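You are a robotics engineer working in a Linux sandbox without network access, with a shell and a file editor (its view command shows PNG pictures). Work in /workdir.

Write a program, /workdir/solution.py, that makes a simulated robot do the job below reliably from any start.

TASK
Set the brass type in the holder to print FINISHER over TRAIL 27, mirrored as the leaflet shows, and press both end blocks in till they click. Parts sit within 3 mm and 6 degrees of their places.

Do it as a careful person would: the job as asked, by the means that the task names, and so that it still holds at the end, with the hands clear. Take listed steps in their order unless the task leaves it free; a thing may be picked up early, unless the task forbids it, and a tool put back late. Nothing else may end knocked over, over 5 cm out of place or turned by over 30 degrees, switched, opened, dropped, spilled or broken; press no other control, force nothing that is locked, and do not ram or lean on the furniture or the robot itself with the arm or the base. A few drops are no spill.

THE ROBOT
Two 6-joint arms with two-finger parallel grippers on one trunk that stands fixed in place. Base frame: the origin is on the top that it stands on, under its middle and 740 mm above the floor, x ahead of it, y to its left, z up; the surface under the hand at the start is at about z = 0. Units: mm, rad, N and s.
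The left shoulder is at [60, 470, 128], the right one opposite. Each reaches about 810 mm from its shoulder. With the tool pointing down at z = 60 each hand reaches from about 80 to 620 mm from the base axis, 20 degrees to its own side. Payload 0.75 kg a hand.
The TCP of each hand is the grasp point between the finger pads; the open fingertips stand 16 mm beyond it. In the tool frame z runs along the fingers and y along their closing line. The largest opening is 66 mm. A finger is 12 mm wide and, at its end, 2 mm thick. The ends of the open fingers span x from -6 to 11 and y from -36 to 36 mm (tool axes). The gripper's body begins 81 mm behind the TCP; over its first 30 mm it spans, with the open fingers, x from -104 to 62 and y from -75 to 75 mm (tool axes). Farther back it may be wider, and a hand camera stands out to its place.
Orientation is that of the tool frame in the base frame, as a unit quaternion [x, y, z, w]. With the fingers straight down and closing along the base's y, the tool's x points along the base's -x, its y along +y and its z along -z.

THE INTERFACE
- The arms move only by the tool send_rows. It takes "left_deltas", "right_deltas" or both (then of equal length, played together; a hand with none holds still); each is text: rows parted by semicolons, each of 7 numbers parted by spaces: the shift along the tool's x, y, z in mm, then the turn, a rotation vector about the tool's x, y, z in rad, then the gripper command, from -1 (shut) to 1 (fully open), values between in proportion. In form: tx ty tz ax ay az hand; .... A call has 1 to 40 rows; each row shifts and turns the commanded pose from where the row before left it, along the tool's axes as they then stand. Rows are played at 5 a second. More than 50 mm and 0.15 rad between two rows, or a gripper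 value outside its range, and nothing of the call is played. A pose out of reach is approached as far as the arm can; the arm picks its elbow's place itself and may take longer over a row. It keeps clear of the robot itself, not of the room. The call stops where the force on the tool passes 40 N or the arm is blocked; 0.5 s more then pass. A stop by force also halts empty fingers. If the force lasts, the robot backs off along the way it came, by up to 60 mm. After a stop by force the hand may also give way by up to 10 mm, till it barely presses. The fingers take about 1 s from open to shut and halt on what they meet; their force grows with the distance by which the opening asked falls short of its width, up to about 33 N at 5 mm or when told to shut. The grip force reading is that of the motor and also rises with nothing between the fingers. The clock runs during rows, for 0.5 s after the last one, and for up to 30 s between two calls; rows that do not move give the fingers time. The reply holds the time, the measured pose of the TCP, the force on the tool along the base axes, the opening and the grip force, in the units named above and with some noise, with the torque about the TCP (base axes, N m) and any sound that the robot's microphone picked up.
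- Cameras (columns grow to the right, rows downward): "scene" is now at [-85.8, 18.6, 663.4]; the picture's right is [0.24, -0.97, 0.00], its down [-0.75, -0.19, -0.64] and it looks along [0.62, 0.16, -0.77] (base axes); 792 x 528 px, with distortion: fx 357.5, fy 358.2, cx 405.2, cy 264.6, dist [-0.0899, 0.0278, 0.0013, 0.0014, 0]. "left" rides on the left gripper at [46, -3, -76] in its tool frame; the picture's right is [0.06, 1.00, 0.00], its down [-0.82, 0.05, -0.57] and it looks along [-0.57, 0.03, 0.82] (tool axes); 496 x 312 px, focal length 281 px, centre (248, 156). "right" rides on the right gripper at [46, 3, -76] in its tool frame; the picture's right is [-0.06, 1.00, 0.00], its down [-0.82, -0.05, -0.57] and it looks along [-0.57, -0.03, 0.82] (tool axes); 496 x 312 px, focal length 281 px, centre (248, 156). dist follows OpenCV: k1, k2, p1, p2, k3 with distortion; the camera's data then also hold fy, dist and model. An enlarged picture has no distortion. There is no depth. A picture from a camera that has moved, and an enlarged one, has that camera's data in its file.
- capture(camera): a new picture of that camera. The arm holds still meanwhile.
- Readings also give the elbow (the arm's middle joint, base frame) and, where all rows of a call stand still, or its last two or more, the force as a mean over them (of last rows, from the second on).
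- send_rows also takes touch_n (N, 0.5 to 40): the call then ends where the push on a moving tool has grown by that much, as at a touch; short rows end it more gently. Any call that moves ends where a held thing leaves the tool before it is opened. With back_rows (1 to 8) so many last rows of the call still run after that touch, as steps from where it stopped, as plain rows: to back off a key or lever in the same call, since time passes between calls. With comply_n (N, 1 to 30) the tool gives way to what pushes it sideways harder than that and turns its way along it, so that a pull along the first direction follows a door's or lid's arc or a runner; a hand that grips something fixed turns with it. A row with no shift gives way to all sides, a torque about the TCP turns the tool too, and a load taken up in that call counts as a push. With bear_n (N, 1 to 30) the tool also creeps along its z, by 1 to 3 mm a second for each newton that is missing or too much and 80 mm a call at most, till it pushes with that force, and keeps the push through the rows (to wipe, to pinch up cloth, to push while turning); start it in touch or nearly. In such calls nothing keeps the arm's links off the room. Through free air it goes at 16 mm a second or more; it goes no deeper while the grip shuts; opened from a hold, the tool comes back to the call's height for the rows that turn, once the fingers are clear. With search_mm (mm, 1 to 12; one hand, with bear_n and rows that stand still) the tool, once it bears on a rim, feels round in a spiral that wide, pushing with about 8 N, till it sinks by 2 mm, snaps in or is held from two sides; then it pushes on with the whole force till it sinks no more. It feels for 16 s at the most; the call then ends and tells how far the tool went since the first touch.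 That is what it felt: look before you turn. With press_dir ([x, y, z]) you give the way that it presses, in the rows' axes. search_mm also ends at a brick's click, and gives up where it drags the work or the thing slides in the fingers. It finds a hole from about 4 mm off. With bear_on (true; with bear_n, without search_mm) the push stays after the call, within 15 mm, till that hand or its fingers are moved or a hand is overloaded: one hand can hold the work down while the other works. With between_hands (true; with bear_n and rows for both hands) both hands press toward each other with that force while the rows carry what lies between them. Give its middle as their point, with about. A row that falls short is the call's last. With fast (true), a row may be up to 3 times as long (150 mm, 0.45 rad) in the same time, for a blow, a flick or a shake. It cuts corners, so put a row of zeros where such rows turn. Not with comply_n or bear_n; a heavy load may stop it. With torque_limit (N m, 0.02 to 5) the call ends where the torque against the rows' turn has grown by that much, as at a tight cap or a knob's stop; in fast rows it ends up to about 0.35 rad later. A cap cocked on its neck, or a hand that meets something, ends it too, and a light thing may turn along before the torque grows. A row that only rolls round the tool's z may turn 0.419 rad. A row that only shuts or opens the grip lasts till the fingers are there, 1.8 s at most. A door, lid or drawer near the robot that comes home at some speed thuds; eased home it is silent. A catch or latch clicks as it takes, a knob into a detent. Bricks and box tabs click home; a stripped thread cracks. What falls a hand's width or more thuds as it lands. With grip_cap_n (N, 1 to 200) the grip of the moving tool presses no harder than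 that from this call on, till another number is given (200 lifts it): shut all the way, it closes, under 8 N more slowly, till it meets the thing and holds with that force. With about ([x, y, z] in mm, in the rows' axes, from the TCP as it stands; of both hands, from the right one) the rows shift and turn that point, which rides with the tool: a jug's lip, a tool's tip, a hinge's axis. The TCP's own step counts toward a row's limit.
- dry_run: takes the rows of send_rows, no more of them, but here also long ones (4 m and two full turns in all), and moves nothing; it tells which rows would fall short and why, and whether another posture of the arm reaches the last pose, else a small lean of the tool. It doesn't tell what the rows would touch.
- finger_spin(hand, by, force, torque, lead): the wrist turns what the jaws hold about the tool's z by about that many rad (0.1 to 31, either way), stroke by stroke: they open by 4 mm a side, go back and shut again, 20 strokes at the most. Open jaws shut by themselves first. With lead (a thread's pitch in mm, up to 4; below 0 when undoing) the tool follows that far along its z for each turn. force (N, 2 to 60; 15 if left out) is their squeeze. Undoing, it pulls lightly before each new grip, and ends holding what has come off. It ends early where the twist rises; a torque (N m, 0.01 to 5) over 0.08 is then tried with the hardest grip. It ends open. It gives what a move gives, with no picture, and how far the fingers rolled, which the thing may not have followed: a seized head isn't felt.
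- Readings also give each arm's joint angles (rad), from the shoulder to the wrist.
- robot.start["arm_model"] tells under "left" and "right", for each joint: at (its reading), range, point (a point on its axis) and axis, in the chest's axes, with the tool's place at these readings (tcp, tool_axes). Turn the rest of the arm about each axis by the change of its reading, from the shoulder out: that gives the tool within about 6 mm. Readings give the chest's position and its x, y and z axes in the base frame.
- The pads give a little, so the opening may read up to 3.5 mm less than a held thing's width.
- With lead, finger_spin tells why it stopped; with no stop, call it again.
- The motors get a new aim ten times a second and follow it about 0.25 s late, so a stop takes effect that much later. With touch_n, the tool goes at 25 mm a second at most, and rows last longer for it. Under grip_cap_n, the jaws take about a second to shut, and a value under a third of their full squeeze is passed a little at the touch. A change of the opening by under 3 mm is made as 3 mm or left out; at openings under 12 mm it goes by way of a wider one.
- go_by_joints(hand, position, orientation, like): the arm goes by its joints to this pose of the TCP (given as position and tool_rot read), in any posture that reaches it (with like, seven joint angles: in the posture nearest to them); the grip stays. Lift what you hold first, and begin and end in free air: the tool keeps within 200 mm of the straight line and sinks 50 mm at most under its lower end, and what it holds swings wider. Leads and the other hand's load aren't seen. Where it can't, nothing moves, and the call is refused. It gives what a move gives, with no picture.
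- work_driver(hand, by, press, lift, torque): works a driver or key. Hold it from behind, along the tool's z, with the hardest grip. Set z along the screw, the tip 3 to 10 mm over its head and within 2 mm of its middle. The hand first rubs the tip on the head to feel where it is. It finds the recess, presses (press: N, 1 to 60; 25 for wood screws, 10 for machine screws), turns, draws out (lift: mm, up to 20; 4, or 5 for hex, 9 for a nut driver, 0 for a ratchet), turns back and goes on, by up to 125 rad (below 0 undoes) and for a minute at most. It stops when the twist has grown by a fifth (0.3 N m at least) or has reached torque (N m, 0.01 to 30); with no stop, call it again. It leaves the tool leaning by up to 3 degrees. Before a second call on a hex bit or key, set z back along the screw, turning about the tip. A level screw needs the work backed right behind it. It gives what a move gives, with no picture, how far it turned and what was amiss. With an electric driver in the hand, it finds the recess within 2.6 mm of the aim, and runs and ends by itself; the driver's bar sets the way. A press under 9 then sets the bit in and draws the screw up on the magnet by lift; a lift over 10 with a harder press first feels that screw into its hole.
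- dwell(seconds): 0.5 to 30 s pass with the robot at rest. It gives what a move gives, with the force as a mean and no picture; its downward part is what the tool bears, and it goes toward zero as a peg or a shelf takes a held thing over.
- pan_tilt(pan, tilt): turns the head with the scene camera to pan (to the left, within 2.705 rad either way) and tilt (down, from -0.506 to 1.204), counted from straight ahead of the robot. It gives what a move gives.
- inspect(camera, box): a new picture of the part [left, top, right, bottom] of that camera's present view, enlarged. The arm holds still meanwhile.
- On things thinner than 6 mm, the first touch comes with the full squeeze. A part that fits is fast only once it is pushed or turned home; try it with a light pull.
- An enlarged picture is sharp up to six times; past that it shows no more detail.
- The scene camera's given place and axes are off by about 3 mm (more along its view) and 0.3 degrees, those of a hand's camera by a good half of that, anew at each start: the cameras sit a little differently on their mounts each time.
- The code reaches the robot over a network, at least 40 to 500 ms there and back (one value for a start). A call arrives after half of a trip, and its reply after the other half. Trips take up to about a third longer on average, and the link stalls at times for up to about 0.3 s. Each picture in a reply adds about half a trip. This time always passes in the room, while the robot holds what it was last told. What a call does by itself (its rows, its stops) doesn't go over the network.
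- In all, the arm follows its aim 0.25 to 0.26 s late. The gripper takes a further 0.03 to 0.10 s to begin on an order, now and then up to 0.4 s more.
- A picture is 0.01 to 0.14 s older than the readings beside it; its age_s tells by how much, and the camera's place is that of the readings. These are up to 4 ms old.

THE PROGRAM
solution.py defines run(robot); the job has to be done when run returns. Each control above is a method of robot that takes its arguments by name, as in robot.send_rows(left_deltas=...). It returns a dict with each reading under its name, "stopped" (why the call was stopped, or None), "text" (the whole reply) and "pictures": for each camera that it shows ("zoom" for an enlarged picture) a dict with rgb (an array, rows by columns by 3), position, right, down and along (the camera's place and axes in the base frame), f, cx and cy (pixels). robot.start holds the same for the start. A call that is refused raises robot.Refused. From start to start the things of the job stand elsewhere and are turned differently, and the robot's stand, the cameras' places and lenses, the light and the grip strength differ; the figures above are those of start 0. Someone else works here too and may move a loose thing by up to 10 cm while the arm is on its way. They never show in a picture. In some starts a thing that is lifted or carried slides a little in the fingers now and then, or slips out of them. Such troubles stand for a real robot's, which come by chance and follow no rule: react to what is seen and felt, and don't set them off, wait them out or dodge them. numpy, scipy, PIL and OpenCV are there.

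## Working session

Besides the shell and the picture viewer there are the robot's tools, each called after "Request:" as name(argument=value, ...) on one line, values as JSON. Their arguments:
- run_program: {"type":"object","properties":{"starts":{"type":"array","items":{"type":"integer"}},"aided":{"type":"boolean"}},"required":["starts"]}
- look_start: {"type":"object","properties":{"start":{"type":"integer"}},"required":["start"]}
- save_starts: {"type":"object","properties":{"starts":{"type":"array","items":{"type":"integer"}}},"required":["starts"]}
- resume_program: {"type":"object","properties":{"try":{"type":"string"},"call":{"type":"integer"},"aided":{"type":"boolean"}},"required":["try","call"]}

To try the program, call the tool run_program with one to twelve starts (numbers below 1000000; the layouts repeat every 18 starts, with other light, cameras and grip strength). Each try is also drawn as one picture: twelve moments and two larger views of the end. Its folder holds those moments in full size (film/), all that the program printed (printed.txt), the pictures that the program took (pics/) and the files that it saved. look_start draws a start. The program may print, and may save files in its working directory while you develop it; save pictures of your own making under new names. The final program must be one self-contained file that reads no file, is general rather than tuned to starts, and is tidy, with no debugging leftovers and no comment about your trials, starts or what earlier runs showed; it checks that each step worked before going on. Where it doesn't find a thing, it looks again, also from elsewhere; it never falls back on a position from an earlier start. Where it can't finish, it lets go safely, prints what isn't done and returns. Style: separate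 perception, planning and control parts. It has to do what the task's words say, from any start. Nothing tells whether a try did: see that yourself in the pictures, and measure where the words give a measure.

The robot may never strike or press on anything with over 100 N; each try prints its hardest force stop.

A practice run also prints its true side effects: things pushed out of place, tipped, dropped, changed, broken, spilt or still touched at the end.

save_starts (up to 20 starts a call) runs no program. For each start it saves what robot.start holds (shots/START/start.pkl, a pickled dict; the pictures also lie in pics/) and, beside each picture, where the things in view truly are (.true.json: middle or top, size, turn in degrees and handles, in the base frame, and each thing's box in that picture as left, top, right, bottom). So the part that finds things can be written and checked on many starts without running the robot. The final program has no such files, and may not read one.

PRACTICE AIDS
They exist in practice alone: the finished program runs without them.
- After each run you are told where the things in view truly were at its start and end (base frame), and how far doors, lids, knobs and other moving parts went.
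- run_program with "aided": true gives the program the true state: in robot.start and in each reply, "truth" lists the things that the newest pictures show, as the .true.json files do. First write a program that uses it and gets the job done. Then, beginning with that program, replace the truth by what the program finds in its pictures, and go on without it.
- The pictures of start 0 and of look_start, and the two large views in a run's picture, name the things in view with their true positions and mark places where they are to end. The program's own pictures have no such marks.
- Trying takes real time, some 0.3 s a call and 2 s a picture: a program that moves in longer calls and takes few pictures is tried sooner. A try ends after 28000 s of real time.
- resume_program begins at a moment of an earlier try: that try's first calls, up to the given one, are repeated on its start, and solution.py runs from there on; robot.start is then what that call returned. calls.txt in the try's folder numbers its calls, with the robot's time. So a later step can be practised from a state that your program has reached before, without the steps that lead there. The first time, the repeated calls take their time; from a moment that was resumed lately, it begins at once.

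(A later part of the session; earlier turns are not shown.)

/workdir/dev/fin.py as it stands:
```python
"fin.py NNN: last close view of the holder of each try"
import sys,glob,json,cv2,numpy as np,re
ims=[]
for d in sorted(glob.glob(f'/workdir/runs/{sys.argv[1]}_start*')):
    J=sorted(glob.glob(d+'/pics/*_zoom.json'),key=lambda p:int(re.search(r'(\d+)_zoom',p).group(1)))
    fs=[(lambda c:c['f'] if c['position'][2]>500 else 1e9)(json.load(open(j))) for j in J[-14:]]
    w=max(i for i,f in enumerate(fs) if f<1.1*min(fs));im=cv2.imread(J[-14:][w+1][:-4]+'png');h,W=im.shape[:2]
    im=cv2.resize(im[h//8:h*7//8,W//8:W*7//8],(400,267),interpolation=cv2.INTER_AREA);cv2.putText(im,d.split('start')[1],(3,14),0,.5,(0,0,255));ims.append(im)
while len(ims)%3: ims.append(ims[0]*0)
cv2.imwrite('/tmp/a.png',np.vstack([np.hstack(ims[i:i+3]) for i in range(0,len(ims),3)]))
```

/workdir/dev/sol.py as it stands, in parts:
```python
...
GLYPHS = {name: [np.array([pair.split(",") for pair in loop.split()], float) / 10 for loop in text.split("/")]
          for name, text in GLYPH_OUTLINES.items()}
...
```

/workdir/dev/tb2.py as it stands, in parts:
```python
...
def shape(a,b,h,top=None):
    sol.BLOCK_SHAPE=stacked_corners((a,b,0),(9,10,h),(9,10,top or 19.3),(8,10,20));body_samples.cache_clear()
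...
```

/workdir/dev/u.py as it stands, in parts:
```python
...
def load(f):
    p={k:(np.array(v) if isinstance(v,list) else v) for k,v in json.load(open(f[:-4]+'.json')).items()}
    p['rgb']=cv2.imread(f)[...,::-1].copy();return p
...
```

```bash
cd /workdir && cp dev/sol.py solution.py; ls runs | tail -4; for d in runs/037_*; do echo $d; grep -E "FLIPPED|FALLEN|SETBACK" $d/trace.txt | cut -c1-130; done
```

```text
037_start11
037_start16
037_start2
037_start6
runs/037_start11
  85  140.1 FLIPPED
 105  172.6 FALLEN 5 1.14 ('#', [279.2, 194.1, 10.3], [0.01, 0.03, -1.0])
 105  172.6 FALLEN 5 0.25 None
 118  204.9 FALLEN 5 1.12 ('#', [277.5, 136.1, 10.1], [-0.01, 0.01, -1.0])
 157  277.8 FALLEN 5 1.13 ('#', [262.1, 220.4, 10.4], [0.01, -1.0, -0.03])
 157  277.8 FALLEN 5 0.20 None
 170  311.2 FALLEN 5 1.11 ('#', [277.6, 136.0, 10.1], [-0.0, 0.01, -1.0])
 207  372.3 FALLEN 5 1.23 ('#', [284.5, 200.1, 10.0], [0.0, 0.0, 1.0])
 207  372.3 FALLEN 5 0.19 None
 220  405.4 FALLEN 5 1.12 ('#', [277.6, 136.1, 10.2], [-0.01, 0.01, -1.0])
 261  484.9 FALLEN 5 0.80 ('#', [196.9, 0.8, 9.5], [-1.0, -0.02, -0.03])
 300  557.1 FALLEN 5 0.78 ('#', [142.9, -1.6, 10.0], [0.0, 0.0, 1.0])
runs/037_start16
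  84  152.1 FLIPPED
 107  189.8 FALLEN 5 1.03 ('#', [138.1, 122.9, 10.4], [-0.01, -0.03, -1.0])
 107  189.8 FALLEN 5 0.22 None
 121  228.6 FALLEN 5 1.11 ('#', [219.8, 380.0, 10.1], [-0.0, 0.01, -1.0])
 168  318.0 FALLEN 5 0.92 ('#', [96.9, 141.1, 10.2], [0.02, 1.0, -0.01])
 168  318.0 FALLEN 5 0.18 None
 180  350.1 FALLEN 5 1.12 ('#', [219.8, 380.0, 10.2], [0.01, -0.01, -1.0])
 221  423.9 FALLEN 5 1.03 ('#', [115.0, 119.9, 10.0], [0.0, 0.0, 1.0])
 221  423.9 FALLEN 5 0.16 None
 233  457.5 FALLEN 5 1.12 ('#', [219.9, 379.9, 10.0], [0.0, -0.0, -1.0])
 272  520.8 FALLEN 5 1.04 ('#', [239.7, 383.5, 9.2], [1.0, 0.01, 0.01])
 311  594.5 FALLEN 5 1.13 ('#', [138.7, 54.9, 10.0], [0.0, 0.0, 1.0])
runs/037_start2
  83  170.6 FLIPPED
 104  206.6 FALLEN 5 1.08 ('#', [278.9, 137.8, 10.0], [-0.0, 0.0, -1.0])
 104  206.6 FALLEN 5 0.21 None
 117  243.3 FALLEN 5 0.88 ('#', [480.1, 222.0, 10.2], [-0.0, -0.01, -1.0])
 157  323.2 FALLEN 5 1.07 ('#', [278.9, 137.7, 10.2], [-0.01, 0.02, -1.0])
 157  323.2 FALLEN 5 0.22 None
 170  358.1 FALLEN 5 1.07 ('#', [256.4, 79.0, 10.2], [0.02, 1.0, 0.01])
 208  434.9 FALLEN 5 1.08 ('#', [278.9, 137.8, 10.2], [-0.0, 0.02, -1.0])
 208  434.9 FALLEN 5 0.21 None
 221  470.7 FALLEN 5 1.20 ('#', [276.9, 58.6, 10.0], [0.0, 0.0, 1.0])
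 255  537.6 FALLEN 5 1.14 ('#', [282.6, 121.0, 10.1], [0.0, -1.0, 0.0])
 294  609.4 FALLEN 5 1.21 ('#', [284.3, 140.2, 10.0], [0.0, 0.0, 1.0])
runs/037_start6
  94  172.3 FLIPPED
 118  205.8 FALLEN 5 1.06 ('#', [258.1, 36.1, 10.1], [0.0, -0.0, -1.0])
 118  205.8 FALLEN 5 0.17 None
 130  238.2 FALLEN 5 1.16 ('#', [280.0, 203.4, 10.0], [-0.0, -0.0, -1.0])
 172  319.9 FALLEN 4 0.80 ('#', [98.7, -80.4, 11.6], [-1.0, -0.01, 0.03])
 172  319.9 FALLEN 4 0.22 None
 187  361.1 FALLEN 5 1.16 ('#', [280.2, 203.3, 10.1], [-0.01, -0.01, -1.0])
 226  425.1 FALLEN 5 1.16 ('#', [259.5, 41.7, 10.0], [0.0, 0.0, 1.0])
 226  425.1 FALLEN 5 0.15 None
 238  457.5 FALLEN 5 1.15 ('#', [280.1, 203.3, 10.1], [0.01, 0.0, -1.0])
 276  528.7 FALLEN 5 1.13 ('#', [280.4, 218.2, 9.1], [1.0, -0.0, -0.0])
 312  598.5 FALLEN 5 1.23 ('#', [280.8, 202.2, 10.0], [0.0, 0.0, 1.0])
```

```bash
cd /workdir && cmp solution.py dev/sol.py && cp solution.py dev/sol_038.py && python3 -m py_compile solution.py && grep -nE "open\(|pickle|truth|/workdir|print\(" solution.py; wc -l solution.py; rm -rf __pycache__
```

```text
2184:                print("Both lines are set and both end blocks have clicked.")
2187:            print(f"Setback: {setback}.")
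2192:        print(f"The hands could not be taken clear: {setback}.")
2193:    print(f"Not done: {'; '.join(job.undone()) or 'the last check of the table'}.")
2193 solution.py
```

Request:
run_program(starts=[1020,1021,1022,1023,1024,1025,1026,1027,1028,1029,1030,1031])

```text
start 1020: the program ran to its end; ended at 900 s after 596 calls; force stops 0; side effects: none; picture: runs/038_start1020/film.png
truly, at the start (base frame, mm): letter f type middle [402.0, -38.0, 18.0], turned -122.0 degrees; letter i type middle [329.0, 428.0, 18.0], turned -84.0 degrees; letter n type middle [284.0, 378.0, 18.0], turned -84.0 degrees; letter i type middle [336.0, -50.0, 18.0], turned -122.0 degrees; letter s type middle [421.0, -103.0, 18.0], turned -122.0 degrees; letter h type middle [384.0, 389.0, 18.0], turned -84.0 degrees; letter e type middle [355.0, -115.0, 18.0], turned -122.0 degrees; letter r type middle [339.0, 338.0, 18.0], turned -84.0 degrees; letter t type middle [289.0, 333.0, 18.0], turned -84.0 degrees; letter r type middle [445.0, -64.0, 18.0], turned -122.0 degrees; letter a type middle [379.0, 433.0, 18.0], turned -84.0 degrees; letter i type middle [313.0, -89.0, 18.0], turned -122.0 degrees; letter l type middle [334.0, 383.0, 18.0], turned -84.0 degrees; blank space type middle [379.0, -77.0, 17.0], turned -122.0 degrees; figure two type middle [389.0, 344.0, 18.0], turned -84.0 degrees; figure seven type middle [360.0, -12.0, 18.0], turned -122.0 degrees
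truly, at the end (base frame, mm): letter f type middle [407.0, 107.0, 34.0], turned -90.0 degrees; letter i type middle [353.0, 152.0, 34.0], turned -90.0 degrees; letter n type middle [407.0, 137.0, 34.0], turned -90.0 degrees; letter i type middle [407.0, 122.0, 34.0], turned -90.0 degrees; letter s type middle [407.0, 167.0, 34.0], turned -90.0 degrees; letter h type middle [407.0, 182.0, 34.0], turned -90.0 degrees; letter e type middle [407.0, 197.0, 34.0], turned -90.0 degrees; letter r type middle [407.0, 212.0, 34.0], turned -90.0 degrees; letter t type middle [353.0, 107.0, 34.0], turned -90.0 degrees; letter r type middle [353.0, 122.0, 34.0], turned -90.0 degrees; letter a type middle [353.0, 137.0, 34.0], turned -90.0 degrees; letter i type middle [407.0, 152.0, 34.0], turned -90.0 degrees; letter l type middle [353.0, 167.0, 34.0], turned -90.0 degrees; blank space type middle [353.0, 182.0, 33.0], turned -90.0 degrees; figure two type middle [353.0, 197.0, 34.0], turned -90.0 degrees; figure seven type middle [353.0, 212.0, 34.0], turned -90.0 degrees
Both lines are set and both end blocks have clicked.

start 1021: the program ran to its end; ended at 1415 s after 877 calls; force stops 0; side effects: none; picture: runs/038_start1021/film.png
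truly, at the start (base frame, mm): letter f type middle [402.0, -61.0, 18.0], turned -92.0 degrees; letter i type middle [365.0, 457.0, 18.0], turned -62.0 degrees; letter n type middle [342.0, 393.0, 18.0], turned -62.0 degrees; letter i type middle [351.0, -104.0, 18.0], turned -92.0 degrees; letter s type middle [450.0, -108.0, 18.0], turned -92.0 degrees; letter h type middle [431.0, 441.0, 18.0], turned -62.0 degrees; letter e type middle [399.0, -151.0, 18.0], turned -92.0 degrees; letter r type middle [408.0, 377.0, 18.0], turned -62.0 degrees; letter t type middle [364.0, 354.0, 18.0], turned -62.0 degrees; letter r type middle [452.0, -63.0, 18.0], turned -92.0 degrees; letter a type middle [409.0, 480.0, 18.0], turned -62.0 degrees; letter i type middle [349.0, -149.0, 18.0], turned -92.0 degrees; letter l type middle [387.0, 417.0, 18.0], turned -62.0 degrees; blank space type middle [401.0, -106.0, 17.0], turned -92.0 degrees; figure two type middle [452.0, 401.0, 18.0], turned -62.0 degrees; figure seven type middle [352.0, -59.0, 18.0], turned -92.0 degrees
truly, at the end (base frame, mm): letter f type middle [407.0, 107.0, 34.0], turned -90.0 degrees; letter i type middle [407.0, 152.0, 34.0], turned -90.0 degrees; letter n type middle [407.0, 137.0, 34.0], turned -90.0 degrees; letter i type middle [407.0, 122.0, 34.0], turned 90.0 degrees; letter s type middle [407.0, 167.0, 34.0], turned -90.0 degrees; letter h type middle [407.0, 182.0, 34.0], turned -90.0 degrees; letter e type middle [407.0, 197.0, 34.0], turned -91.0 degrees; letter r type middle [407.0, 212.0, 34.0], turned -90.0 degrees; letter t type middle [353.0, 107.0, 34.0], turned -90.0 degrees; letter r type middle [353.0, 122.0, 34.0], turned -90.0 degrees; letter a type middle [353.0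, 137.0, 34.0], turned -90.0 degrees; letter i type middle [353.0, 152.0, 34.0], turned -90.0 degrees; letter l type middle [353.0, 167.0, 34.0], turned -90.0 degrees; blank space type middle [353.0, 182.0, 33.0], turned -90.0 degrees; figure two type middle [353.0, 197.0, 34.0], turned -90.0 degrees; figure seven type middle [353.0, 212.0, 34.0], turned -90.0 degrees
Setback: the left arm was stopped in row 11 (left hand): the held thing left the tool.
Setback: the left arm was stopped in row 6 (left hand): the held thing left the tool.
Setback: the right arm was stopped in row 6 (right hand): the held thing left the tool.
Setback: the left arm was stopped in row 7 (left hand): the held thing left the tool.
Both lines are set and both end blocks have clicked.

start 1022: the program ran to its end; ended at 1344 s after 805 calls; force stops 0; side effects: none; picture: runs/038_start1022/film.png
truly, at the start (base frame, mm): letter f type middle [455.0, -64.0, 18.0], turned -118.0 degrees; letter i type middle [305.0, 437.0, 18.0], turned -68.0 degrees; letter n type middle [275.0, 377.0, 18.0], turned -68.0 degrees; letter i type middle [390.0, -81.0, 18.0], turned -118.0 degrees; letter s type middle [478.0, -127.0, 18.0], turned -118.0 degrees; letter h type middle [368.0, 414.0, 18.0], turned -68.0 degrees; letter e type middle [413.0, -144.0, 18.0], turned -118.0 degrees; letter r type middle [338.0, 353.0, 18.0], turned -68.0 degrees; letter t type middle [292.0, 335.0, 18.0], turned -68.0 degrees; letter r type middle [499.0, -88.0, 18.0], turned -118.0 degrees; letter a type middle [351.0, 456.0, 18.0], turned -68.0 degrees; letter i type middle [369.0, -121.0, 18.0], turned -118.0 degrees; letter l type middle [321.0, 395.0, 18.0], turned -68.0 degrees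; blank space type middle [434.0, -104.0, 17.0], turned -118.0 degrees; figure two type middle [385.0, 372.0, 18.0], turned -68.0 degrees; figure seven type middle [411.0, -41.0, 18.0], turned -118.0 degrees
truly, at the end (base frame, mm): letter f type middle [407.0, 107.0, 34.0], turned -90.0 degrees; letter i type middle [353.0, 152.0, 34.0], turned -90.0 degrees; letter n type middle [407.0, 137.0, 34.0], turned -90.0 degrees; letter i type middle [407.0, 122.0, 34.0], turned 90.0 degrees; letter s type middle [407.0, 167.0, 34.0], turned -90.0 degrees; letter h type middle [407.0, 182.0, 34.0], turned -90.0 degrees; letter e type middle [407.0, 197.0, 34.0], turned -89.0 degrees; letter r type middle [407.0, 213.0, 34.0], turned -90.0 degrees; letter t type middle [353.0, 107.0, 34.0], turned -90.0 degrees; letter r type middle [353.0, 122.0, 34.0], turned -90.0 degrees; letter a type middle [353.0, 137.0, 34.0], turned -90.0 degrees; letter i type middle [407.0, 152.0, 34.0], turned -90.0 degrees; letter l type middle [353.0, 167.0, 34.0], turned -90.0 degrees; blank space type middle [353.0, 182.0, 33.0], turned -90.0 degrees; figure two type middle [353.0, 197.0, 34.0], turned -90.0 degrees; figure seven type middle [353.0, 212.0, 34.0], turned -90.0 degrees
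Setback: the left arm was stopped in row 11 (left hand): the held thing left the tool.
Setback: the right arm was stopped in row 6 (right hand): the held thing left the tool.
Setback: the left arm was stopped in row 6 (left hand): the held thing left the tool.
Setback: the left arm was stopped in row 6 (left hand): the held thing left the tool.
Both lines are set and both end blocks have clicked.

start 1023: the program ran to its end; ended at 818 s after 514 calls; force stops 0; side effects: none; picture: runs/038_start1023/film.png
truly, at the start (base frame, mm): letter f type middle [292.0, -57.0, 18.0], turned -57.0 degrees; letter i type middle [277.0, 468.0, 18.0], turned -75.0 degrees; letter n type middle [240.0, 412.0, 18.0], turned -75.0 degrees; letter i type middle [275.0, -122.0, 18.0], turned -57.0 degrees; letter s type middle [359.0, -68.0, 18.0], turned -57.0 degrees; letter h type middle [337.0, 438.0, 18.0], turned -75.0 degrees; letter e type middle [342.0, -133.0, 18.0], turned -57.0 degrees; letter r type middle [300.0, 382.0, 18.0], turned -75.0 degrees; letter t type middle [252.0, 368.0, 18.0], turned -75.0 degrees; letter r type middle [334.0, -30.0, 18.0], turned -57.0 degrees; letter a type middle [325.0, 481.0, 18.0], turned -75.0 degrees; letter i type middle [300.0, -160.0, 18.0], turned -57.0 degrees; letter l type middle [288.0, 425.0, 18.0], turned -75.0 degrees; blank space type middle [317.0, -95.0, 17.0], turned -57.0 degrees; figure two type middle [348.0, 395.0, 18.0], turned -75.0 degrees; figure seven type middle [251.0, -85.0, 18.0], turned -57.0 degrees
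truly, at the end (base frame, mm): letter f type middle [407.0, 107.0, 34.0], turned -90.0 degrees; letter i type middle [353.0, 152.0, 34.0], turned -90.0 degrees; letter n type middle [407.0, 137.0, 34.0], turned -90.0 degrees; letter i type middle [407.0, 122.0, 34.0], turned -90.0 degrees; letter s type middle [407.0, 167.0, 34.0], turned -90.0 degrees; letter h type middle [407.0, 182.0, 34.0], turned -90.0 degrees; letter e type middle [407.0, 197.0, 34.0], turned -90.0 degrees; letter r type middle [407.0, 212.0, 34.0], turned -90.0 degrees; letter t type middle [353.0, 107.0, 34.0], turned -90.0 degrees; letter r type middle [353.0, 122.0, 34.0], turned -90.0 degrees; letter a type middle [353.0, 137.0, 34.0], turned -90.0 degrees; letter i type middle [407.0, 152.0, 34.0], turned -90.0 degrees; letter l type middle [353.0, 167.0, 34.0], turned -90.0 degrees; blank space type middle [353.0, 182.0, 33.0], turned -90.0 degrees; figure two type middle [353.0, 197.0, 34.0], turned -90.0 degrees; figure seven type middle [353.0, 212.0, 34.0], turned -90.0 degrees
Both lines are set and both end blocks have clicked.

start 1024: the program ran to its end; ended at 1149 s after 625 calls; force stops 0; side effects: none; picture: runs/038_start1024/film.png
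truly, at the start (base frame, mm): letter f type middle [141.0, -179.0, 18.0], turned -110.0 degrees; letter i type middle [210.0, 292.0, 18.0], turned -85.0 degrees; letter n type middle [164.0, 243.0, 18.0], turned -85.0 degrees; letter i type middle [78.0, -204.0, 18.0], turned -110.0 degrees; letter s type middle [172.0, -238.0, 18.0], turned -110.0 degrees; letter h type middle [263.0, 251.0, 18.0], turned -85.0 degrees; letter e type middle [110.0, -263.0, 18.0], turned -110.0 degrees; letter r type middle [217.0, 202.0, 18.0], turned -85.0 degrees; letter t type middle [167.0, 198.0, 18.0], turned -85.0 degrees; letter r type middle [188.0, -196.0, 18.0], turned -110.0 degrees; letter a type middle [259.0, 296.0, 18.0], turned -85.0 degrees; letter i type middle [63.0, -246.0, 18.0], turned -110.0 degrees; letter l type middle [213.0, 247.0, 18.0], turned -85.0 degrees; blank space type middle [125.0, -221.0, 17.0], turned -110.0 degrees; figure two type middle [267.0, 206.0, 18.0], turned -85.0 degrees; figure seven type middle [94.0, -162.0, 18.0], turned -110.0 degrees
truly, at the end (base frame, mm): letter f type middle [257.0, -43.0, 34.0], turned -90.0 degrees; letter i type middle [257.0, 2.0, 34.0], turned -90.0 degrees; letter n type middle [257.0, -13.0, 34.0], turned -90.0 degrees; letter i type middle [257.0, -28.0, 34.0], turned -90.0 degrees; letter s type middle [257.0, 17.0, 34.0], turned -90.0 degrees; letter h type middle [257.0, 32.0, 34.0], turned -90.0 degrees; letter e type middle [257.0, 47.0, 34.0], turned -90.0 degrees; letter r type middle [257.0, 62.0, 34.0], turned -90.0 degrees; letter t type middle [203.0, -43.0, 34.0], turned -90.0 degrees; letter r type middle [203.0, -28.0, 34.0], turned -90.0 degrees; letter a type middle [203.0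, -13.0, 34.0], turned -90.0 degrees; letter i type middle [203.0, 2.0, 34.0], turned -90.0 degrees; letter l type middle [203.0, 17.0, 34.0], turned -90.0 degrees; blank space type middle [203.0, 32.0, 33.0], turned -90.0 degrees; figure two type middle [203.0, 47.0, 34.0], turned -90.0 degrees; figure seven type middle [203.0, 62.0, 34.0], turned -90.0 degrees
Setback: the L is not where it was.
Both lines are set and both end blocks have clicked.

start 1025: the program ran to its end; ended at 929 s after 581 calls; force stops 0; side effects: none; picture: runs/038_start1025/film.png
truly, at the start (base frame, mm): letter f type middle [385.0, -37.0, 18.0], turned -76.0 degrees; letter i type middle [380.0, 379.0, 18.0], turned -69.0 degrees; letter n type middle [350.0, 319.0, 18.0], turned -69.0 degrees; letter i type middle [348.0, -93.0, 18.0], turned -76.0 degrees; letter s type middle [444.0, -68.0, 18.0], turned -76.0 degrees; letter h type middle [443.0, 355.0, 18.0], turned -69.0 degrees; letter e type middle [407.0, -124.0, 18.0], turned -76.0 degrees; letter r type middle [413.0, 295.0, 18.0], turned -69.0 degrees; letter t type middle [366.0, 277.0, 18.0], turned -69.0 degrees; letter r type middle [433.0, -25.0, 18.0], turned -76.0 degrees; letter a type middle [427.0, 397.0, 18.0], turned -69.0 degrees; letter i type middle [359.0, -137.0, 18.0], turned -76.0 degrees; letter l type middle [397.0, 337.0, 18.0], turned -69.0 degrees; blank space type middle [396.0, -81.0, 17.0], turned -76.0 degrees; figure two type middle [459.0, 313.0, 18.0], turned -69.0 degrees; figure seven type middle [336.0, -50.0, 18.0], turned -76.0 degrees
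truly, at the end (base frame, mm): letter f type middle [357.0, 57.0, 34.0], turned -90.0 degrees; letter i type middle [303.0, 102.0, 34.0], turned -90.0 degrees; letter n type middle [357.0, 87.0, 34.0], turned -90.0 degrees; letter i type middle [357.0, 72.0, 34.0], turned -90.0 degrees; letter s type middle [357.0, 117.0, 34.0], turned -90.0 degrees; letter h type middle [357.0, 132.0, 34.0], turned -90.0 degrees; letter e type middle [357.0, 147.0, 34.0], turned -90.0 degrees; letter r type middle [357.0, 162.0, 34.0], turned -90.0 degrees; letter t type middle [303.0, 57.0, 34.0], turned -90.0 degrees; letter r type middle [303.0, 72.0, 34.0], turned -90.0 degrees; letter a type middle [303.0, 87.0, 34.0], turned -90.0 degrees; letter i type middle [357.0, 102.0, 34.0], turned -90.0 degrees; letter l type middle [303.0, 117.0, 34.0], turned -90.0 degrees; blank space type middle [303.0, 132.0, 33.0], turned -90.0 degrees; figure two type middle [303.0, 147.0, 34.0], turned -90.0 degrees; figure seven type middle [303.0, 162.0, 34.0], turned -90.0 degrees
Both lines are set and both end blocks have clicked.

start 1026: the program ran to its end; ended at 786 s after 555 calls; force stops 0; side effects: none; picture: runs/038_start1026/film.png
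truly, at the start (base frame, mm): letter f type middle [255.0, -38.0, 18.0], turned -72.0 degrees; letter i type middle [406.0, 462.0, 18.0], turned -92.0 degrees; letter n type middle [354.0, 419.0, 18.0], turned -92.0 degrees; letter i type middle [221.0, -96.0, 18.0], turned -72.0 degrees; letter s type middle [316.0, -65.0, 18.0], turned -72.0 degrees; letter h type middle [454.0, 415.0, 18.0], turned -92.0 degrees; letter e type middle [283.0, -123.0, 18.0], turned -72.0 degrees; letter r type middle [402.0, 372.0, 18.0], turned -92.0 degrees; letter t type middle [353.0, 374.0, 18.0], turned -92.0 degrees; letter r type middle [302.0, -22.0, 18.0], turned -72.0 degrees; letter a type middle [456.0, 460.0, 18.0], turned -92.0 degrees; letter i type middle [235.0, -139.0, 18.0], turned -72.0 degrees; letter l type middle [404.0, 417.0, 18.0], turned -92.0 degrees; blank space type middle [269.0, -80.0, 17.0], turned -72.0 degrees; figure two type middle [452.0, 370.0, 18.0], turned -92.0 degrees; figure seven type middle [207.0, -53.0, 18.0], turned -72.0 degrees
truly, at the end (base frame, mm): letter f type middle [357.0, 107.0, 34.0], turned -90.0 degrees; letter i type middle [357.0, 152.0, 34.0], turned -90.0 degrees; letter n type middle [357.0, 137.0, 34.0], turned -90.0 degrees; letter i type middle [357.0, 122.0, 34.0], turned -90.0 degrees; letter s type middle [357.0, 167.0, 34.0], turned -90.0 degrees; letter h type middle [357.0, 182.0, 34.0], turned -90.0 degrees; letter e type middle [357.0, 197.0, 34.0], turned -90.0 degrees; letter r type middle [357.0, 212.0, 34.0], turned -90.0 degrees; letter t type middle [303.0, 107.0, 34.0], turned -90.0 degrees; letter r type middle [303.0, 122.0, 34.0], turned -90.0 degrees; letter a type middle [303.0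, 137.0, 34.0], turned -90.0 degrees; letter i type middle [303.0, 152.0, 34.0], turned -90.0 degrees; letter l type middle [303.0, 167.0, 34.0], turned -90.0 degrees; blank space type middle [303.0, 182.0, 33.0], turned -90.0 degrees; figure two type middle [303.0, 197.0, 34.0], turned -90.0 degrees; figure seven type middle [303.0, 212.0, 34.0], turned -90.0 degrees
Both lines are set and both end blocks have clicked.

start 1027: the program ran to its end; ended at 1083 s after 609 calls; force stops 0; side effects: none; picture: runs/038_start1027/film.png
truly, at the start (base frame, mm): letter f type middle [397.0, -57.0, 18.0], turned -81.0 degrees; letter i type middle [357.0, 396.0, 18.0], turned -75.0 degrees; letter n type middle [321.0, 339.0, 18.0], turned -75.0 degrees; letter i type middle [355.0, -110.0, 18.0], turned -81.0 degrees; letter s type middle [453.0, -94.0, 18.0], turned -81.0 degrees; letter h type middle [417.0, 366.0, 18.0], turned -75.0 degrees; letter e type middle [411.0, -146.0, 18.0], turned -81.0 degrees; letter r type middle [381.0, 309.0, 18.0], turned -75.0 degrees; letter t type middle [333.0, 296.0, 18.0], turned -75.0 degrees; letter r type middle [446.0, -49.0, 18.0], turned -81.0 degrees; letter a type middle [405.0, 409.0, 18.0], turned -75.0 degrees; letter i type middle [362.0, -154.0, 18.0], turned -81.0 degrees; letter l type middle [369.0, 352.0, 18.0], turned -75.0 degrees; blank space type middle [404.0, -102.0, 17.0], turned -81.0 degrees; figure two type middle [429.0, 322.0, 18.0], turned -75.0 degrees; figure seven type middle [347.0, -65.0, 18.0], turned -81.0 degrees
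truly, at the end (base frame, mm): letter f type middle [357.0, 57.0, 34.0], turned -90.0 degrees; letter i type middle [303.0, 102.0, 34.0], turned -90.0 degrees; letter n type middle [357.0, 87.0, 34.0], turned -90.0 degrees; letter i type middle [357.0, 72.0, 34.0], turned -90.0 degrees; letter s type middle [357.0, 117.0, 34.0], turned -90.0 degrees; letter h type middle [357.0, 132.0, 34.0], turned -90.0 degrees; letter e type middle [357.0, 147.0, 34.0], turned -90.0 degrees; letter r type middle [357.0, 163.0, 34.0], turned -90.0 degrees; letter t type middle [303.0, 57.0, 34.0], turned -90.0 degrees; letter r type middle [303.0, 72.0, 34.0], turned -90.0 degrees; letter a type middle [303.0, 87.0, 34.0], turned -90.0 degrees; letter i type middle [357.0, 102.0, 34.0], turned -90.0 degrees; letter l type middle [303.0, 117.0, 34.0], turned -90.0 degrees; blank space type middle [303.0, 132.0, 33.0], turned -90.0 degrees; figure two type middle [303.0, 147.0, 34.0], turned -90.0 degrees; figure seven type middle [303.0, 162.0, 34.0], turned -90.0 degrees
Both lines are set and both end blocks have clicked.

start 1028: the program ran to its end; ended at 915 s after 583 calls; force stops 0; side effects: none; picture: runs/038_start1028/film.png
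truly, at the start (base frame, mm): letter f type middle [456.0, -57.0, 18.0], turned -108.0 degrees; letter i type middle [255.0, 392.0, 18.0], turned -55.0 degrees; letter n type middle [240.0, 326.0, 18.0], turned -55.0 degrees; letter i type middle [395.0, -85.0, 18.0], turned -108.0 degrees; letter s type middle [491.0, -115.0, 18.0], turned -108.0 degrees; letter h type middle [322.0, 384.0, 18.0], turned -55.0 degrees; letter e type middle [429.0, -143.0, 18.0], turned -108.0 degrees; letter r type middle [307.0, 318.0, 18.0], turned -55.0 degrees; letter t type middle [266.0, 289.0, 18.0], turned -55.0 degrees; letter r type middle [504.0, -72.0, 18.0], turned -108.0 degrees; letter a type middle [296.0, 420.0, 18.0], turned -55.0 degrees; letter i type middle [382.0, -128.0, 18.0], turned -108.0 degrees; letter l type middle [281.0, 355.0, 18.0], turned -55.0 degrees; blank space type middle [443.0, -100.0, 17.0], turned -108.0 degrees; figure two type middle [348.0, 347.0, 18.0], turned -55.0 degrees; figure seven type middle [409.0, -42.0, 18.0], turned -108.0 degrees
truly, at the end (base frame, mm): letter f type middle [407.0, 107.0, 34.0], turned -90.0 degrees; letter i type middle [353.0, 152.0, 34.0], turned -90.0 degrees; letter n type middle [407.0, 137.0, 34.0], turned -90.0 degrees; letter i type middle [407.0, 122.0, 34.0], turned -90.0 degrees; letter s type middle [407.0, 167.0, 34.0], turned -90.0 degrees; letter h type middle [407.0, 182.0, 34.0], turned -90.0 degrees; letter e type middle [407.0, 197.0, 34.0], turned -90.0 degrees; letter r type middle [407.0, 213.0, 34.0], turned -91.0 degrees; letter t type middle [353.0, 107.0, 34.0], turned -90.0 degrees; letter r type middle [353.0, 122.0, 34.0], turned -90.0 degrees; letter a type middle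 [353.0, 137.0, 34.0], turned -90.0 degrees; letter i type middle [407.0, 152.0, 34.0], turned -90.0 degrees; letter l type middle [353.0, 167.0, 34.0], turned -90.0 degrees; blank space type middle [353.0, 182.0, 33.0], turned -90.0 degrees; figure two type middle [353.0, 197.0, 34.0], turned -90.0 degrees; figure seven type middle [353.0, 213.0, 34.0], turned -91.0 degrees
Both lines are set and both end blocks have clicked.

start 1029: the program ran to its end; ended at 1375 s after 764 calls; force stops 0; side effects: none; picture: runs/038_start1029/film.png
truly, at the start (base frame, mm): letter f type middle [472.0, -35.0, 18.0], turned -112.0 degrees; letter i type middle [369.0, 432.0, 18.0], turned -66.0 degrees; letter n type middle [342.0, 370.0, 18.0], turned -66.0 degrees; letter i type middle [409.0, -58.0, 18.0], turned -112.0 degrees; letter s type middle [502.0, -95.0, 18.0], turned -112.0 degrees; letter h type middle [433.0, 411.0, 18.0], turned -66.0 degrees; letter e type middle [439.0, -118.0, 18.0], turned -112.0 degrees; letter r type middle [406.0, 350.0, 18.0], turned -66.0 degrees; letter t type middle [360.0, 329.0, 18.0], turned -66.0 degrees; letter r type middle [519.0, -53.0, 18.0], turned -112.0 degrees; letter a type middle [414.0, 452.0, 18.0], turned -66.0 degrees; letter i type middle [392.0, -99.0, 18.0], turned -112.0 degrees; letter l type middle [387.0, 391.0, 18.0], turned -66.0 degrees; blank space type middle [455.0, -76.0, 17.0], turned -112.0 degrees; figure two type middle [451.0, 370.0, 18.0], turned -66.0 degrees; figure seven type middle [426.0, -16.0, 18.0], turned -112.0 degrees
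truly, at the end (base frame, mm): letter f type middle [407.0, 107.0, 34.0], turned -90.0 degrees; letter i type middle [407.0, 152.0, 34.0], turned -90.0 degrees; letter n type middle [407.0, 137.0, 34.0], turned -90.0 degrees; letter i type middle [353.0, 152.0, 34.0], turned -90.0 degrees; letter s type middle [407.0, 167.0, 34.0], turned -90.0 degrees; letter h type middle [407.0, 182.0, 34.0], turned -90.0 degrees; letter e type middle [407.0, 197.0, 34.0], turned -91.0 degrees; letter r type middle [407.0, 213.0, 34.0], turned -90.0 degrees; letter t type middle [353.0, 107.0, 34.0], turned -90.0 degrees; letter r type middle [353.0, 122.0, 34.0], turned -90.0 degrees; letter a type middle [353.0, 137.0, 34.0], turned -90.0 degrees; letter i type middle [407.0, 122.0, 34.0], turned -90.0 degrees; letter l type middle [353.0, 167.0, 34.0], turned -90.0 degrees; blank space type middle [353.0, 182.0, 33.0], turned -90.0 degrees; figure two type middle [353.0, 197.0, 34.0], turned -90.0 degrees; figure seven type middle [353.0, 212.0, 34.0], turned -90.0 degrees
Setback: the left arm was stopped in row 7 (left hand): the held thing left the tool.
Setback: the left arm was stopped in row 7 (left hand): the held thing left the tool.
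Both lines are set and both end blocks have clicked.

start 1030: the program ran to its end; ended at 692 s after 468 calls; force stops 0; side effects: none; picture: runs/038_start1030/film.png
truly, at the start (base frame, mm): letter f type middle [341.0, 4.0, 18.0], turned -88.0 degrees; letter i type middle [263.0, 446.0, 18.0], turned -84.0 degrees; letter n type middle [218.0, 396.0, 18.0], turned -84.0 degrees; letter i type middle [292.0, -43.0, 18.0], turned -88.0 degrees; letter s type middle [392.0, -40.0, 18.0], turned -88.0 degrees; letter h type middle [318.0, 407.0, 18.0], turned -84.0 degrees; letter e type middle [343.0, -86.0, 18.0], turned -88.0 degrees; letter r type middle [273.0, 357.0, 18.0], turned -84.0 degrees; letter t type middle [223.0, 351.0, 18.0], turned -84.0 degrees; letter r type middle [391.0, 5.0, 18.0], turned -88.0 degrees; letter a type middle [313.0, 452.0, 18.0], turned -84.0 degrees; letter i type middle [293.0, -88.0, 18.0], turned -88.0 degrees; letter l type middle [268.0, 402.0, 18.0], turned -84.0 degrees; blank space type middle [342.0, -41.0, 17.0], turned -88.0 degrees; figure two type middle [323.0, 363.0, 18.0], turned -84.0 degrees; figure seven type middle [291.0, 2.0, 18.0], turned -88.0 degrees
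truly, at the end (base frame, mm): letter f type middle [407.0, 107.0, 34.0], turned -90.0 degrees; letter i type middle [353.0, 152.0, 34.0], turned -90.0 degrees; letter n type middle [407.0, 137.0, 34.0], turned -90.0 degrees; letter i type middle [407.0, 122.0, 34.0], turned -90.0 degrees; letter s type middle [407.0, 167.0, 34.0], turned -90.0 degrees; letter h type middle [407.0, 182.0, 34.0], turned -90.0 degrees; letter e type middle [407.0, 197.0, 34.0], turned -90.0 degrees; letter r type middle [407.0, 212.0, 34.0], turned -90.0 degrees; letter t type middle [353.0, 107.0, 34.0], turned -90.0 degrees; letter r type middle [353.0, 122.0, 34.0], turned -90.0 degrees; letter a type middle [353.0, 137.0, 34.0], turned -90.0 degrees; letter i type middle [407.0, 152.0, 34.0], turned -90.0 degrees; letter l type middle [353.0, 167.0, 34.0], turned -90.0 degrees; blank space type middle [353.0, 182.0, 33.0], turned -90.0 degrees; figure two type middle [353.0, 197.0, 34.0], turned -90.0 degrees; figure seven type middle [353.0, 214.0, 34.0], turned -90.0 degrees
Both lines are set and both end blocks have clicked.

start 1031: the program ran to its end; ended at 800 s after 539 calls; force stops 0; side effects: none; picture: runs/038_start1031/film.png
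truly, at the start (base frame, mm): letter f type middle [182.0, -102.0, 18.0], turned -108.0 degrees; letter i type middle [338.0, 368.0, 18.0], turned -80.0 degrees; letter n type middle [296.0, 315.0, 18.0], turned -80.0 degrees; letter i type middle [120.0, -129.0, 18.0], turned -108.0 degrees; letter s type middle [215.0, -160.0, 18.0], turned -108.0 degrees; letter h type middle [394.0, 332.0, 18.0], turned -80.0 degrees; letter e type middle [154.0, -188.0, 18.0], turned -108.0 degrees; letter r type middle [353.0, 279.0, 18.0], turned -80.0 degrees; letter t type middle [303.0, 271.0, 18.0], turned -80.0 degrees; letter r type middle [229.0, -117.0, 18.0], turned -108.0 degrees; letter a type middle [387.0, 376.0, 18.0], turned -80.0 degrees; letter i type middle [106.0, -172.0, 18.0], turned -108.0 degrees; letter l type middle [345.0, 324.0, 18.0], turned -80.0 degrees; blank space type middle [168.0, -145.0, 17.0], turned -108.0 degrees; figure two type middle [402.0, 288.0, 18.0], turned -80.0 degrees; figure seven type middle [134.0, -87.0, 18.0], turned -108.0 degrees
truly, at the end (base frame, mm): letter f type middle [307.0, 7.0, 34.0], turned -90.0 degrees; letter i type middle [253.0, 52.0, 34.0], turned -90.0 degrees; letter n type middle [307.0, 37.0, 34.0], turned -90.0 degrees; letter i type middle [307.0, 22.0, 34.0], turned -90.0 degrees; letter s type middle [307.0, 67.0, 34.0], turned -90.0 degrees; letter h type middle [307.0, 82.0, 34.0], turned -90.0 degrees; letter e type middle [307.0, 97.0, 34.0], turned -90.0 degrees; letter r type middle [307.0, 112.0, 34.0], turned -90.0 degrees; letter t type middle [253.0, 7.0, 34.0], turned -90.0 degrees; letter r type middle [253.0, 22.0, 34.0], turned -90.0 degrees; letter a type middle [253.0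, 37.0, 34.0], turned -90.0 degrees; letter i type middle [307.0, 52.0, 34.0], turned -90.0 degrees; letter l type middle [253.0, 67.0, 34.0], turned -90.0 degrees; blank space type middle [253.0, 82.0, 33.0], turned -90.0 degrees; figure two type middle [253.0, 97.0, 34.0], turned -90.0 degrees; figure seven type middle [253.0, 112.0, 34.0], turned -90.0 degrees
Setback: the blank is not where it was.
Both lines are set and both end blocks have clicked.
```

```bash
cd /workdir && python3 dev/fin.py 038; ls runs/038_start1021; for d in runs/038_*; do echo -n "$d snaps: "; grep -c -i snap $d/calls.txt; done; head -3 runs/038_start1021/calls.txt | cut -c1-200
```

```text
calls.txt
film
film.png
pics
printed.txt
solution.py
runs/038_start1020 snaps: 0
runs/038_start1021 snaps: 0
runs/038_start1022 snaps: 0
runs/038_start1023 snaps: 0
runs/038_start1024 snaps: 0
runs/038_start1025 snaps: 0
runs/038_start1026 snaps: 0
runs/038_start1027 snaps: 0
runs/038_start1028 snaps: 0
runs/038_start1029 snaps: 0
runs/038_start1030 snaps: 0
runs/038_start1031 snaps: 0
1 1.5 s go_by_joints
2 1.5 s inspect
3 2.7 s go_by_joints
```

View /tmp/a.png

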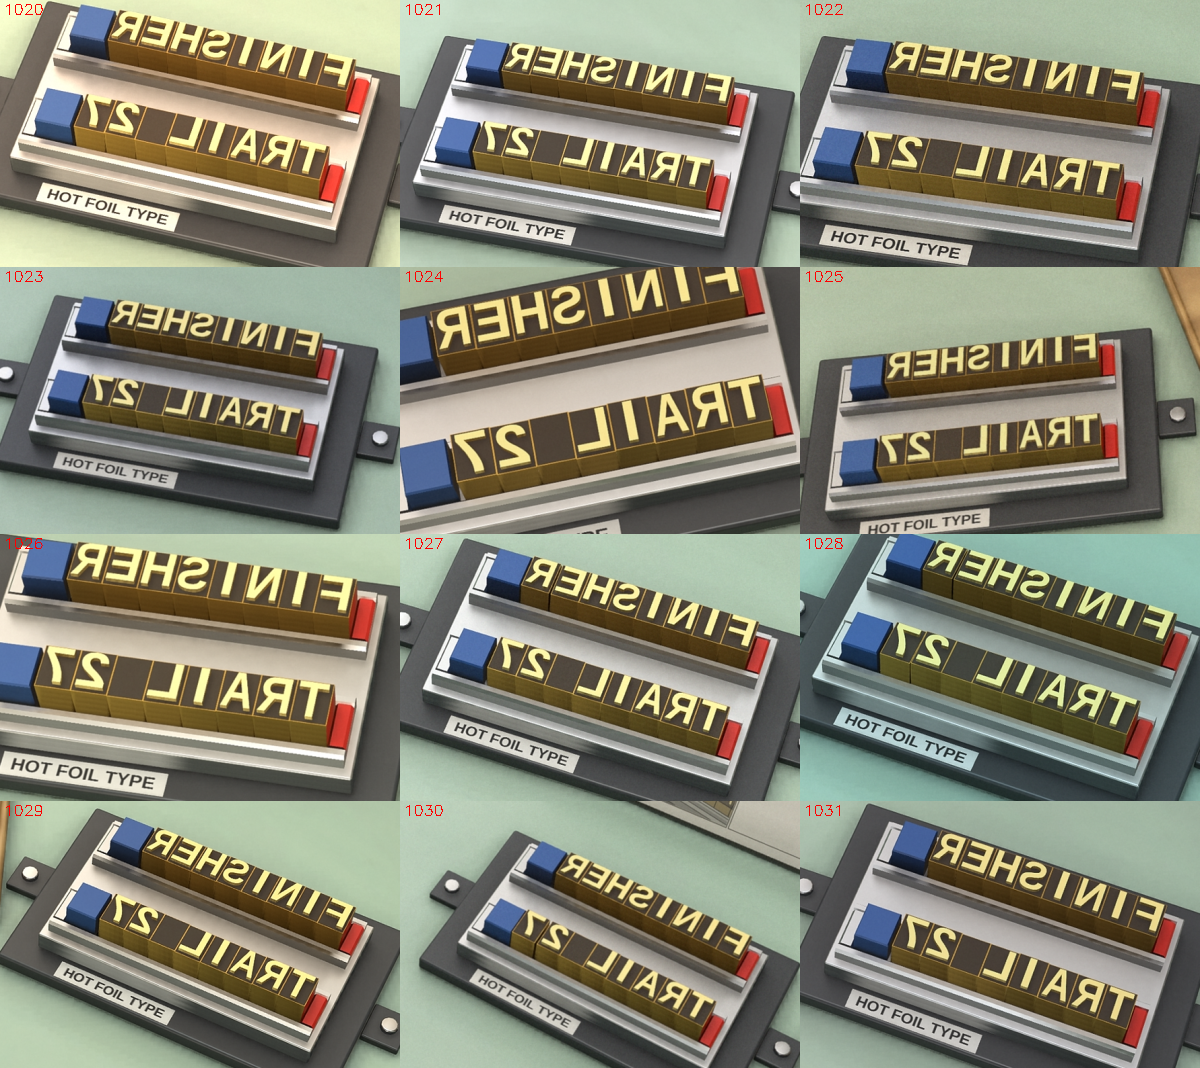

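View /workdir/runs/038_start1021/film.png

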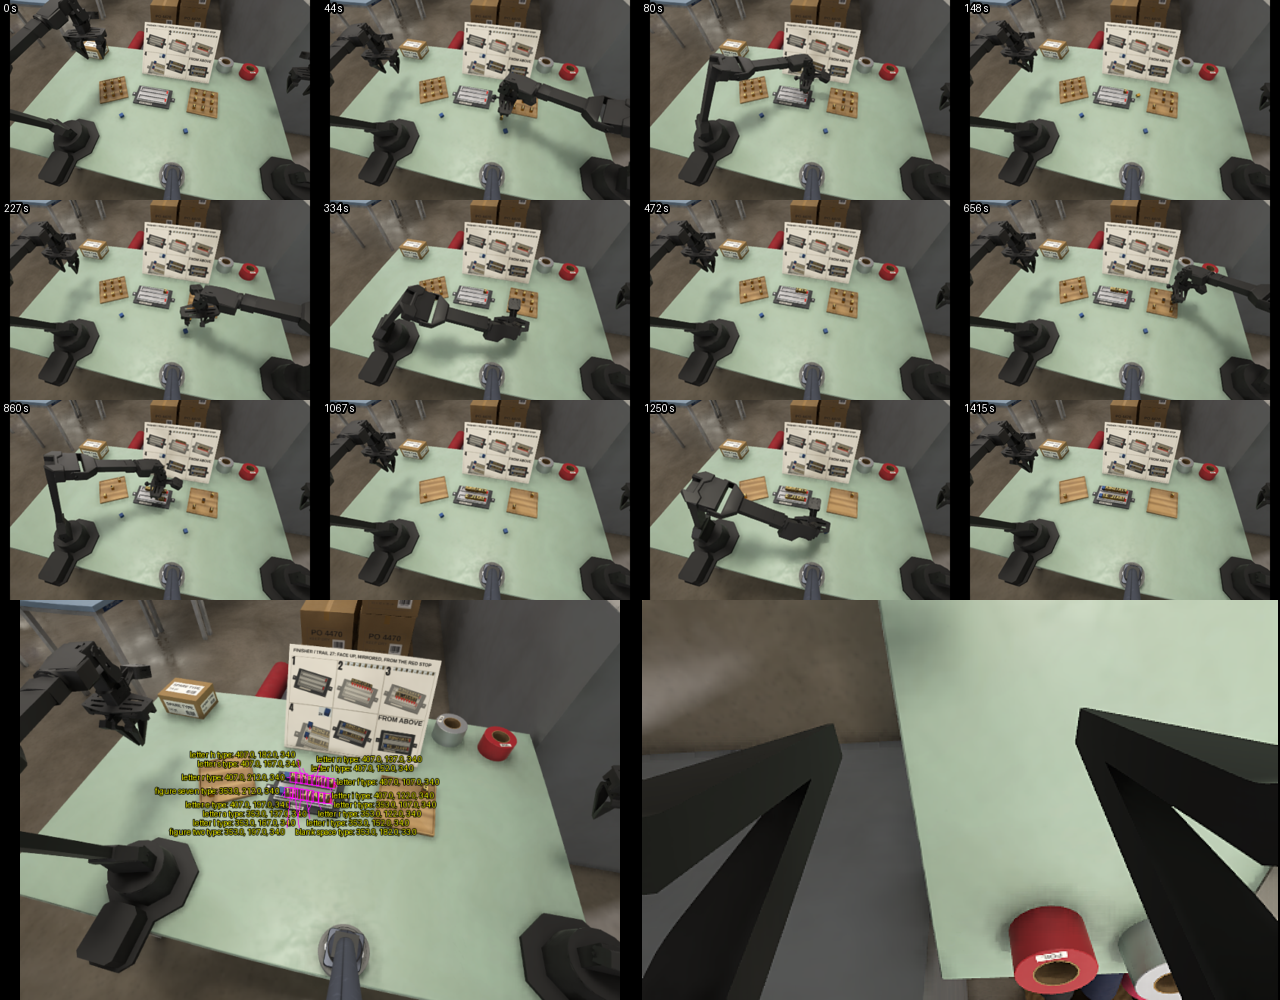

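```bash
cd /workdir/dev && python3 -c "
from sol import *
for n in 'INHS':
    L=np.vstack(GLYPHS[n]);print(n,L.min(0),L.max(0),len(L))
print(GLYPHS['I'])
"; grep -n "def facing_like" -A8 sol.py; grep -n "SYMMETRIC" sol.py | head; cat > cmpi.py <<'E'
import sys,glob,json,cv2,numpy as np,re
ims=[]
for s in (1020,1021,1022):
    d=f'/workdir/runs/038_start{s}'
    J=sorted(glob.glob(d+'/pics/*_zoom.json'),key=lambda p:int(re.search(r'(\d+)_zoom',p).group(1)))
    fs=[(lambda c:c['f'] if c['position'][2]>500 else 1e9)(json.load(open(j))) for j in J[-14:]]
    w=max(i for i,f in enumerate(fs) if f<1.1*min(fs));im=cv2.imread(J[-14:][w+1][:-4]+'png');h,W=im.shape[:2]
    ims.append(cv2.resize(im[int(h*.18):int(h*.5),int(W*.46):int(W*.82)],(600,356),interpolation=cv2.INTER_CUBIC))
cv2.imwrite('/tmp/a.png',np.vstack(ims))
E
python3 cmpi.py
```

```text
I [-1.8 -8.4] [1.8 8.4] 4
N [-6.1 -8.4] [6.1 8.4] 10
H [-6.1 -8.4] [6.1 8.4] 12
S [-6.1 -8.3] [6.1 8.4] 37
[array([[-1.8,  8.4],
       [-1.8, -8.4],
       [ 1.8, -8.4],
       [ 1.8,  8.4]])]
187:    def facing_like(self, pose):
188-        """The piece, or its half turn if that looks the same and is nearer to this pose's way round."""
189-        if self.name in SYMMETRIC and (self.pose * pose)[:3, :2].sum() < 0:
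190-            return Piece(self.name, self.pose @ HALF_TURN)
191-        return self
192-
193-    def is_in(self, slot):
194-        miss = difference(inverse(slot) @ self.facing_like(slot).pose, np.eye(4))
195-        return norm(miss[:3]) < (2.8 if self.name in GLYPHS else 4.5) and norm(miss[3:]) < 6 * DEG
103:SYMMETRIC = ("H", "I", "N", BLANK, BLOCK, None)
189:        if self.name in SYMMETRIC and (self.pose * pose)[:3, :2].sum() < 0:
```

View /tmp/a.png

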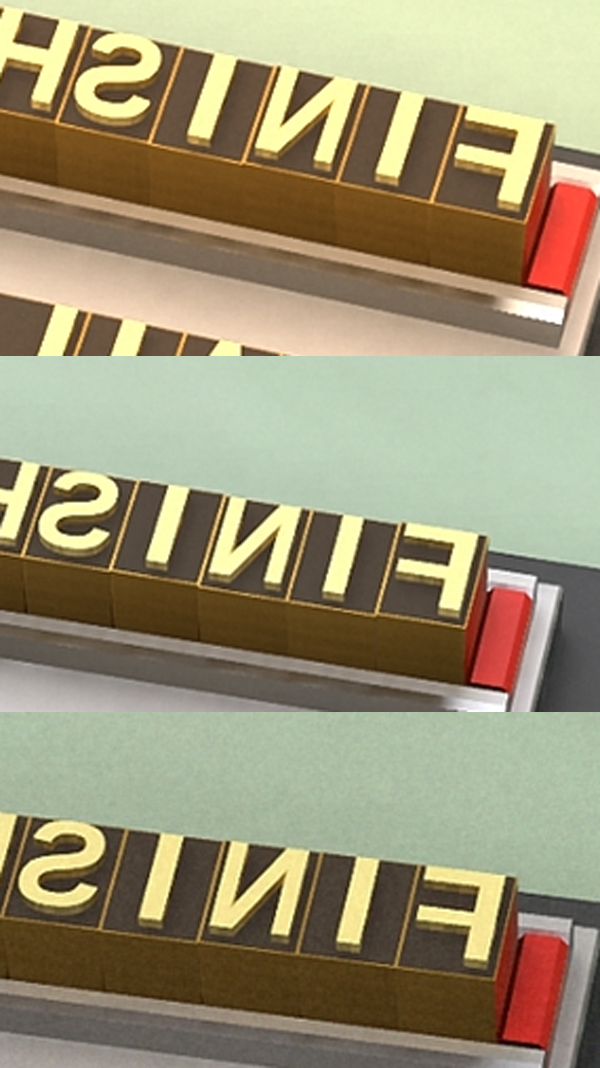

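```bash
cd /workdir && cmp solution.py runs/038_start1031/solution.py && echo "identical to the file that ran"; sed -n 1,32p solution.py; grep -niE "trial|debug|todo|start [0-9]|earlier run" solution.py; awk 'length>120' solution.py | wc -l; cat runs/038_*/printed.txt | sed 's/the [a-z]* arm was stopped in row.*hand): //' | sort | uniq -c
```

```text
identical to the file that ran
"""Sets brass type in a hot-foil holder and locks both lines with their end blocks.

The head camera maps the table. Each hand camera then fixes its hand against that map and
against the piece that it handles, because the arms' own readings are millimetres off.
One arm sets every piece; the other brings over what the first cannot reach.

Parts: geometry, the things of the job, perception, planning, control, the job.
Units are mm and rad; a pose is a 4 x 4 matrix in the base frame.
"""
import collections
import functools
import itertools
from dataclasses import dataclass, field, replace

import cv2
import numpy as np
from scipy.spatial import ConvexHull
from scipy.spatial.transform import Rotation

# ======================================================================================
# Geometry
# ======================================================================================

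DEG = np.pi / 180
UP = np.array([0.0, 0.0, 1.0])


def make_pose(shift=(0, 0, 0), turn=(0, 0, 0)):
    """The pose with this position and rotation vector."""
    pose = np.eye(4)
    pose[:3, :3] = cv2.Rodrigues(np.array(turn, float))[0]
    pose[:3, 3] = shift
385:    """How much the tone falls, as a share of the brightness, across pixels (samples by trials)."""
583:    trials = []
589:            trials.append((score, name, pose @ make_pose((at[0] / 2 - reach, at[1] / 2 - reach, 0))))
590:    trials.sort(key=lambda trial: -trial[0])
591:    pieces = [Piece(name, fit_resting(view, name, pose).pose) for _, name, pose in trials[:8]]
0
     12 Both lines are set and both end blocks have clicked.
      1 Setback: the L is not where it was.
      1 Setback: the blank is not where it was.
     10 Setback: the held thing left the tool.
```

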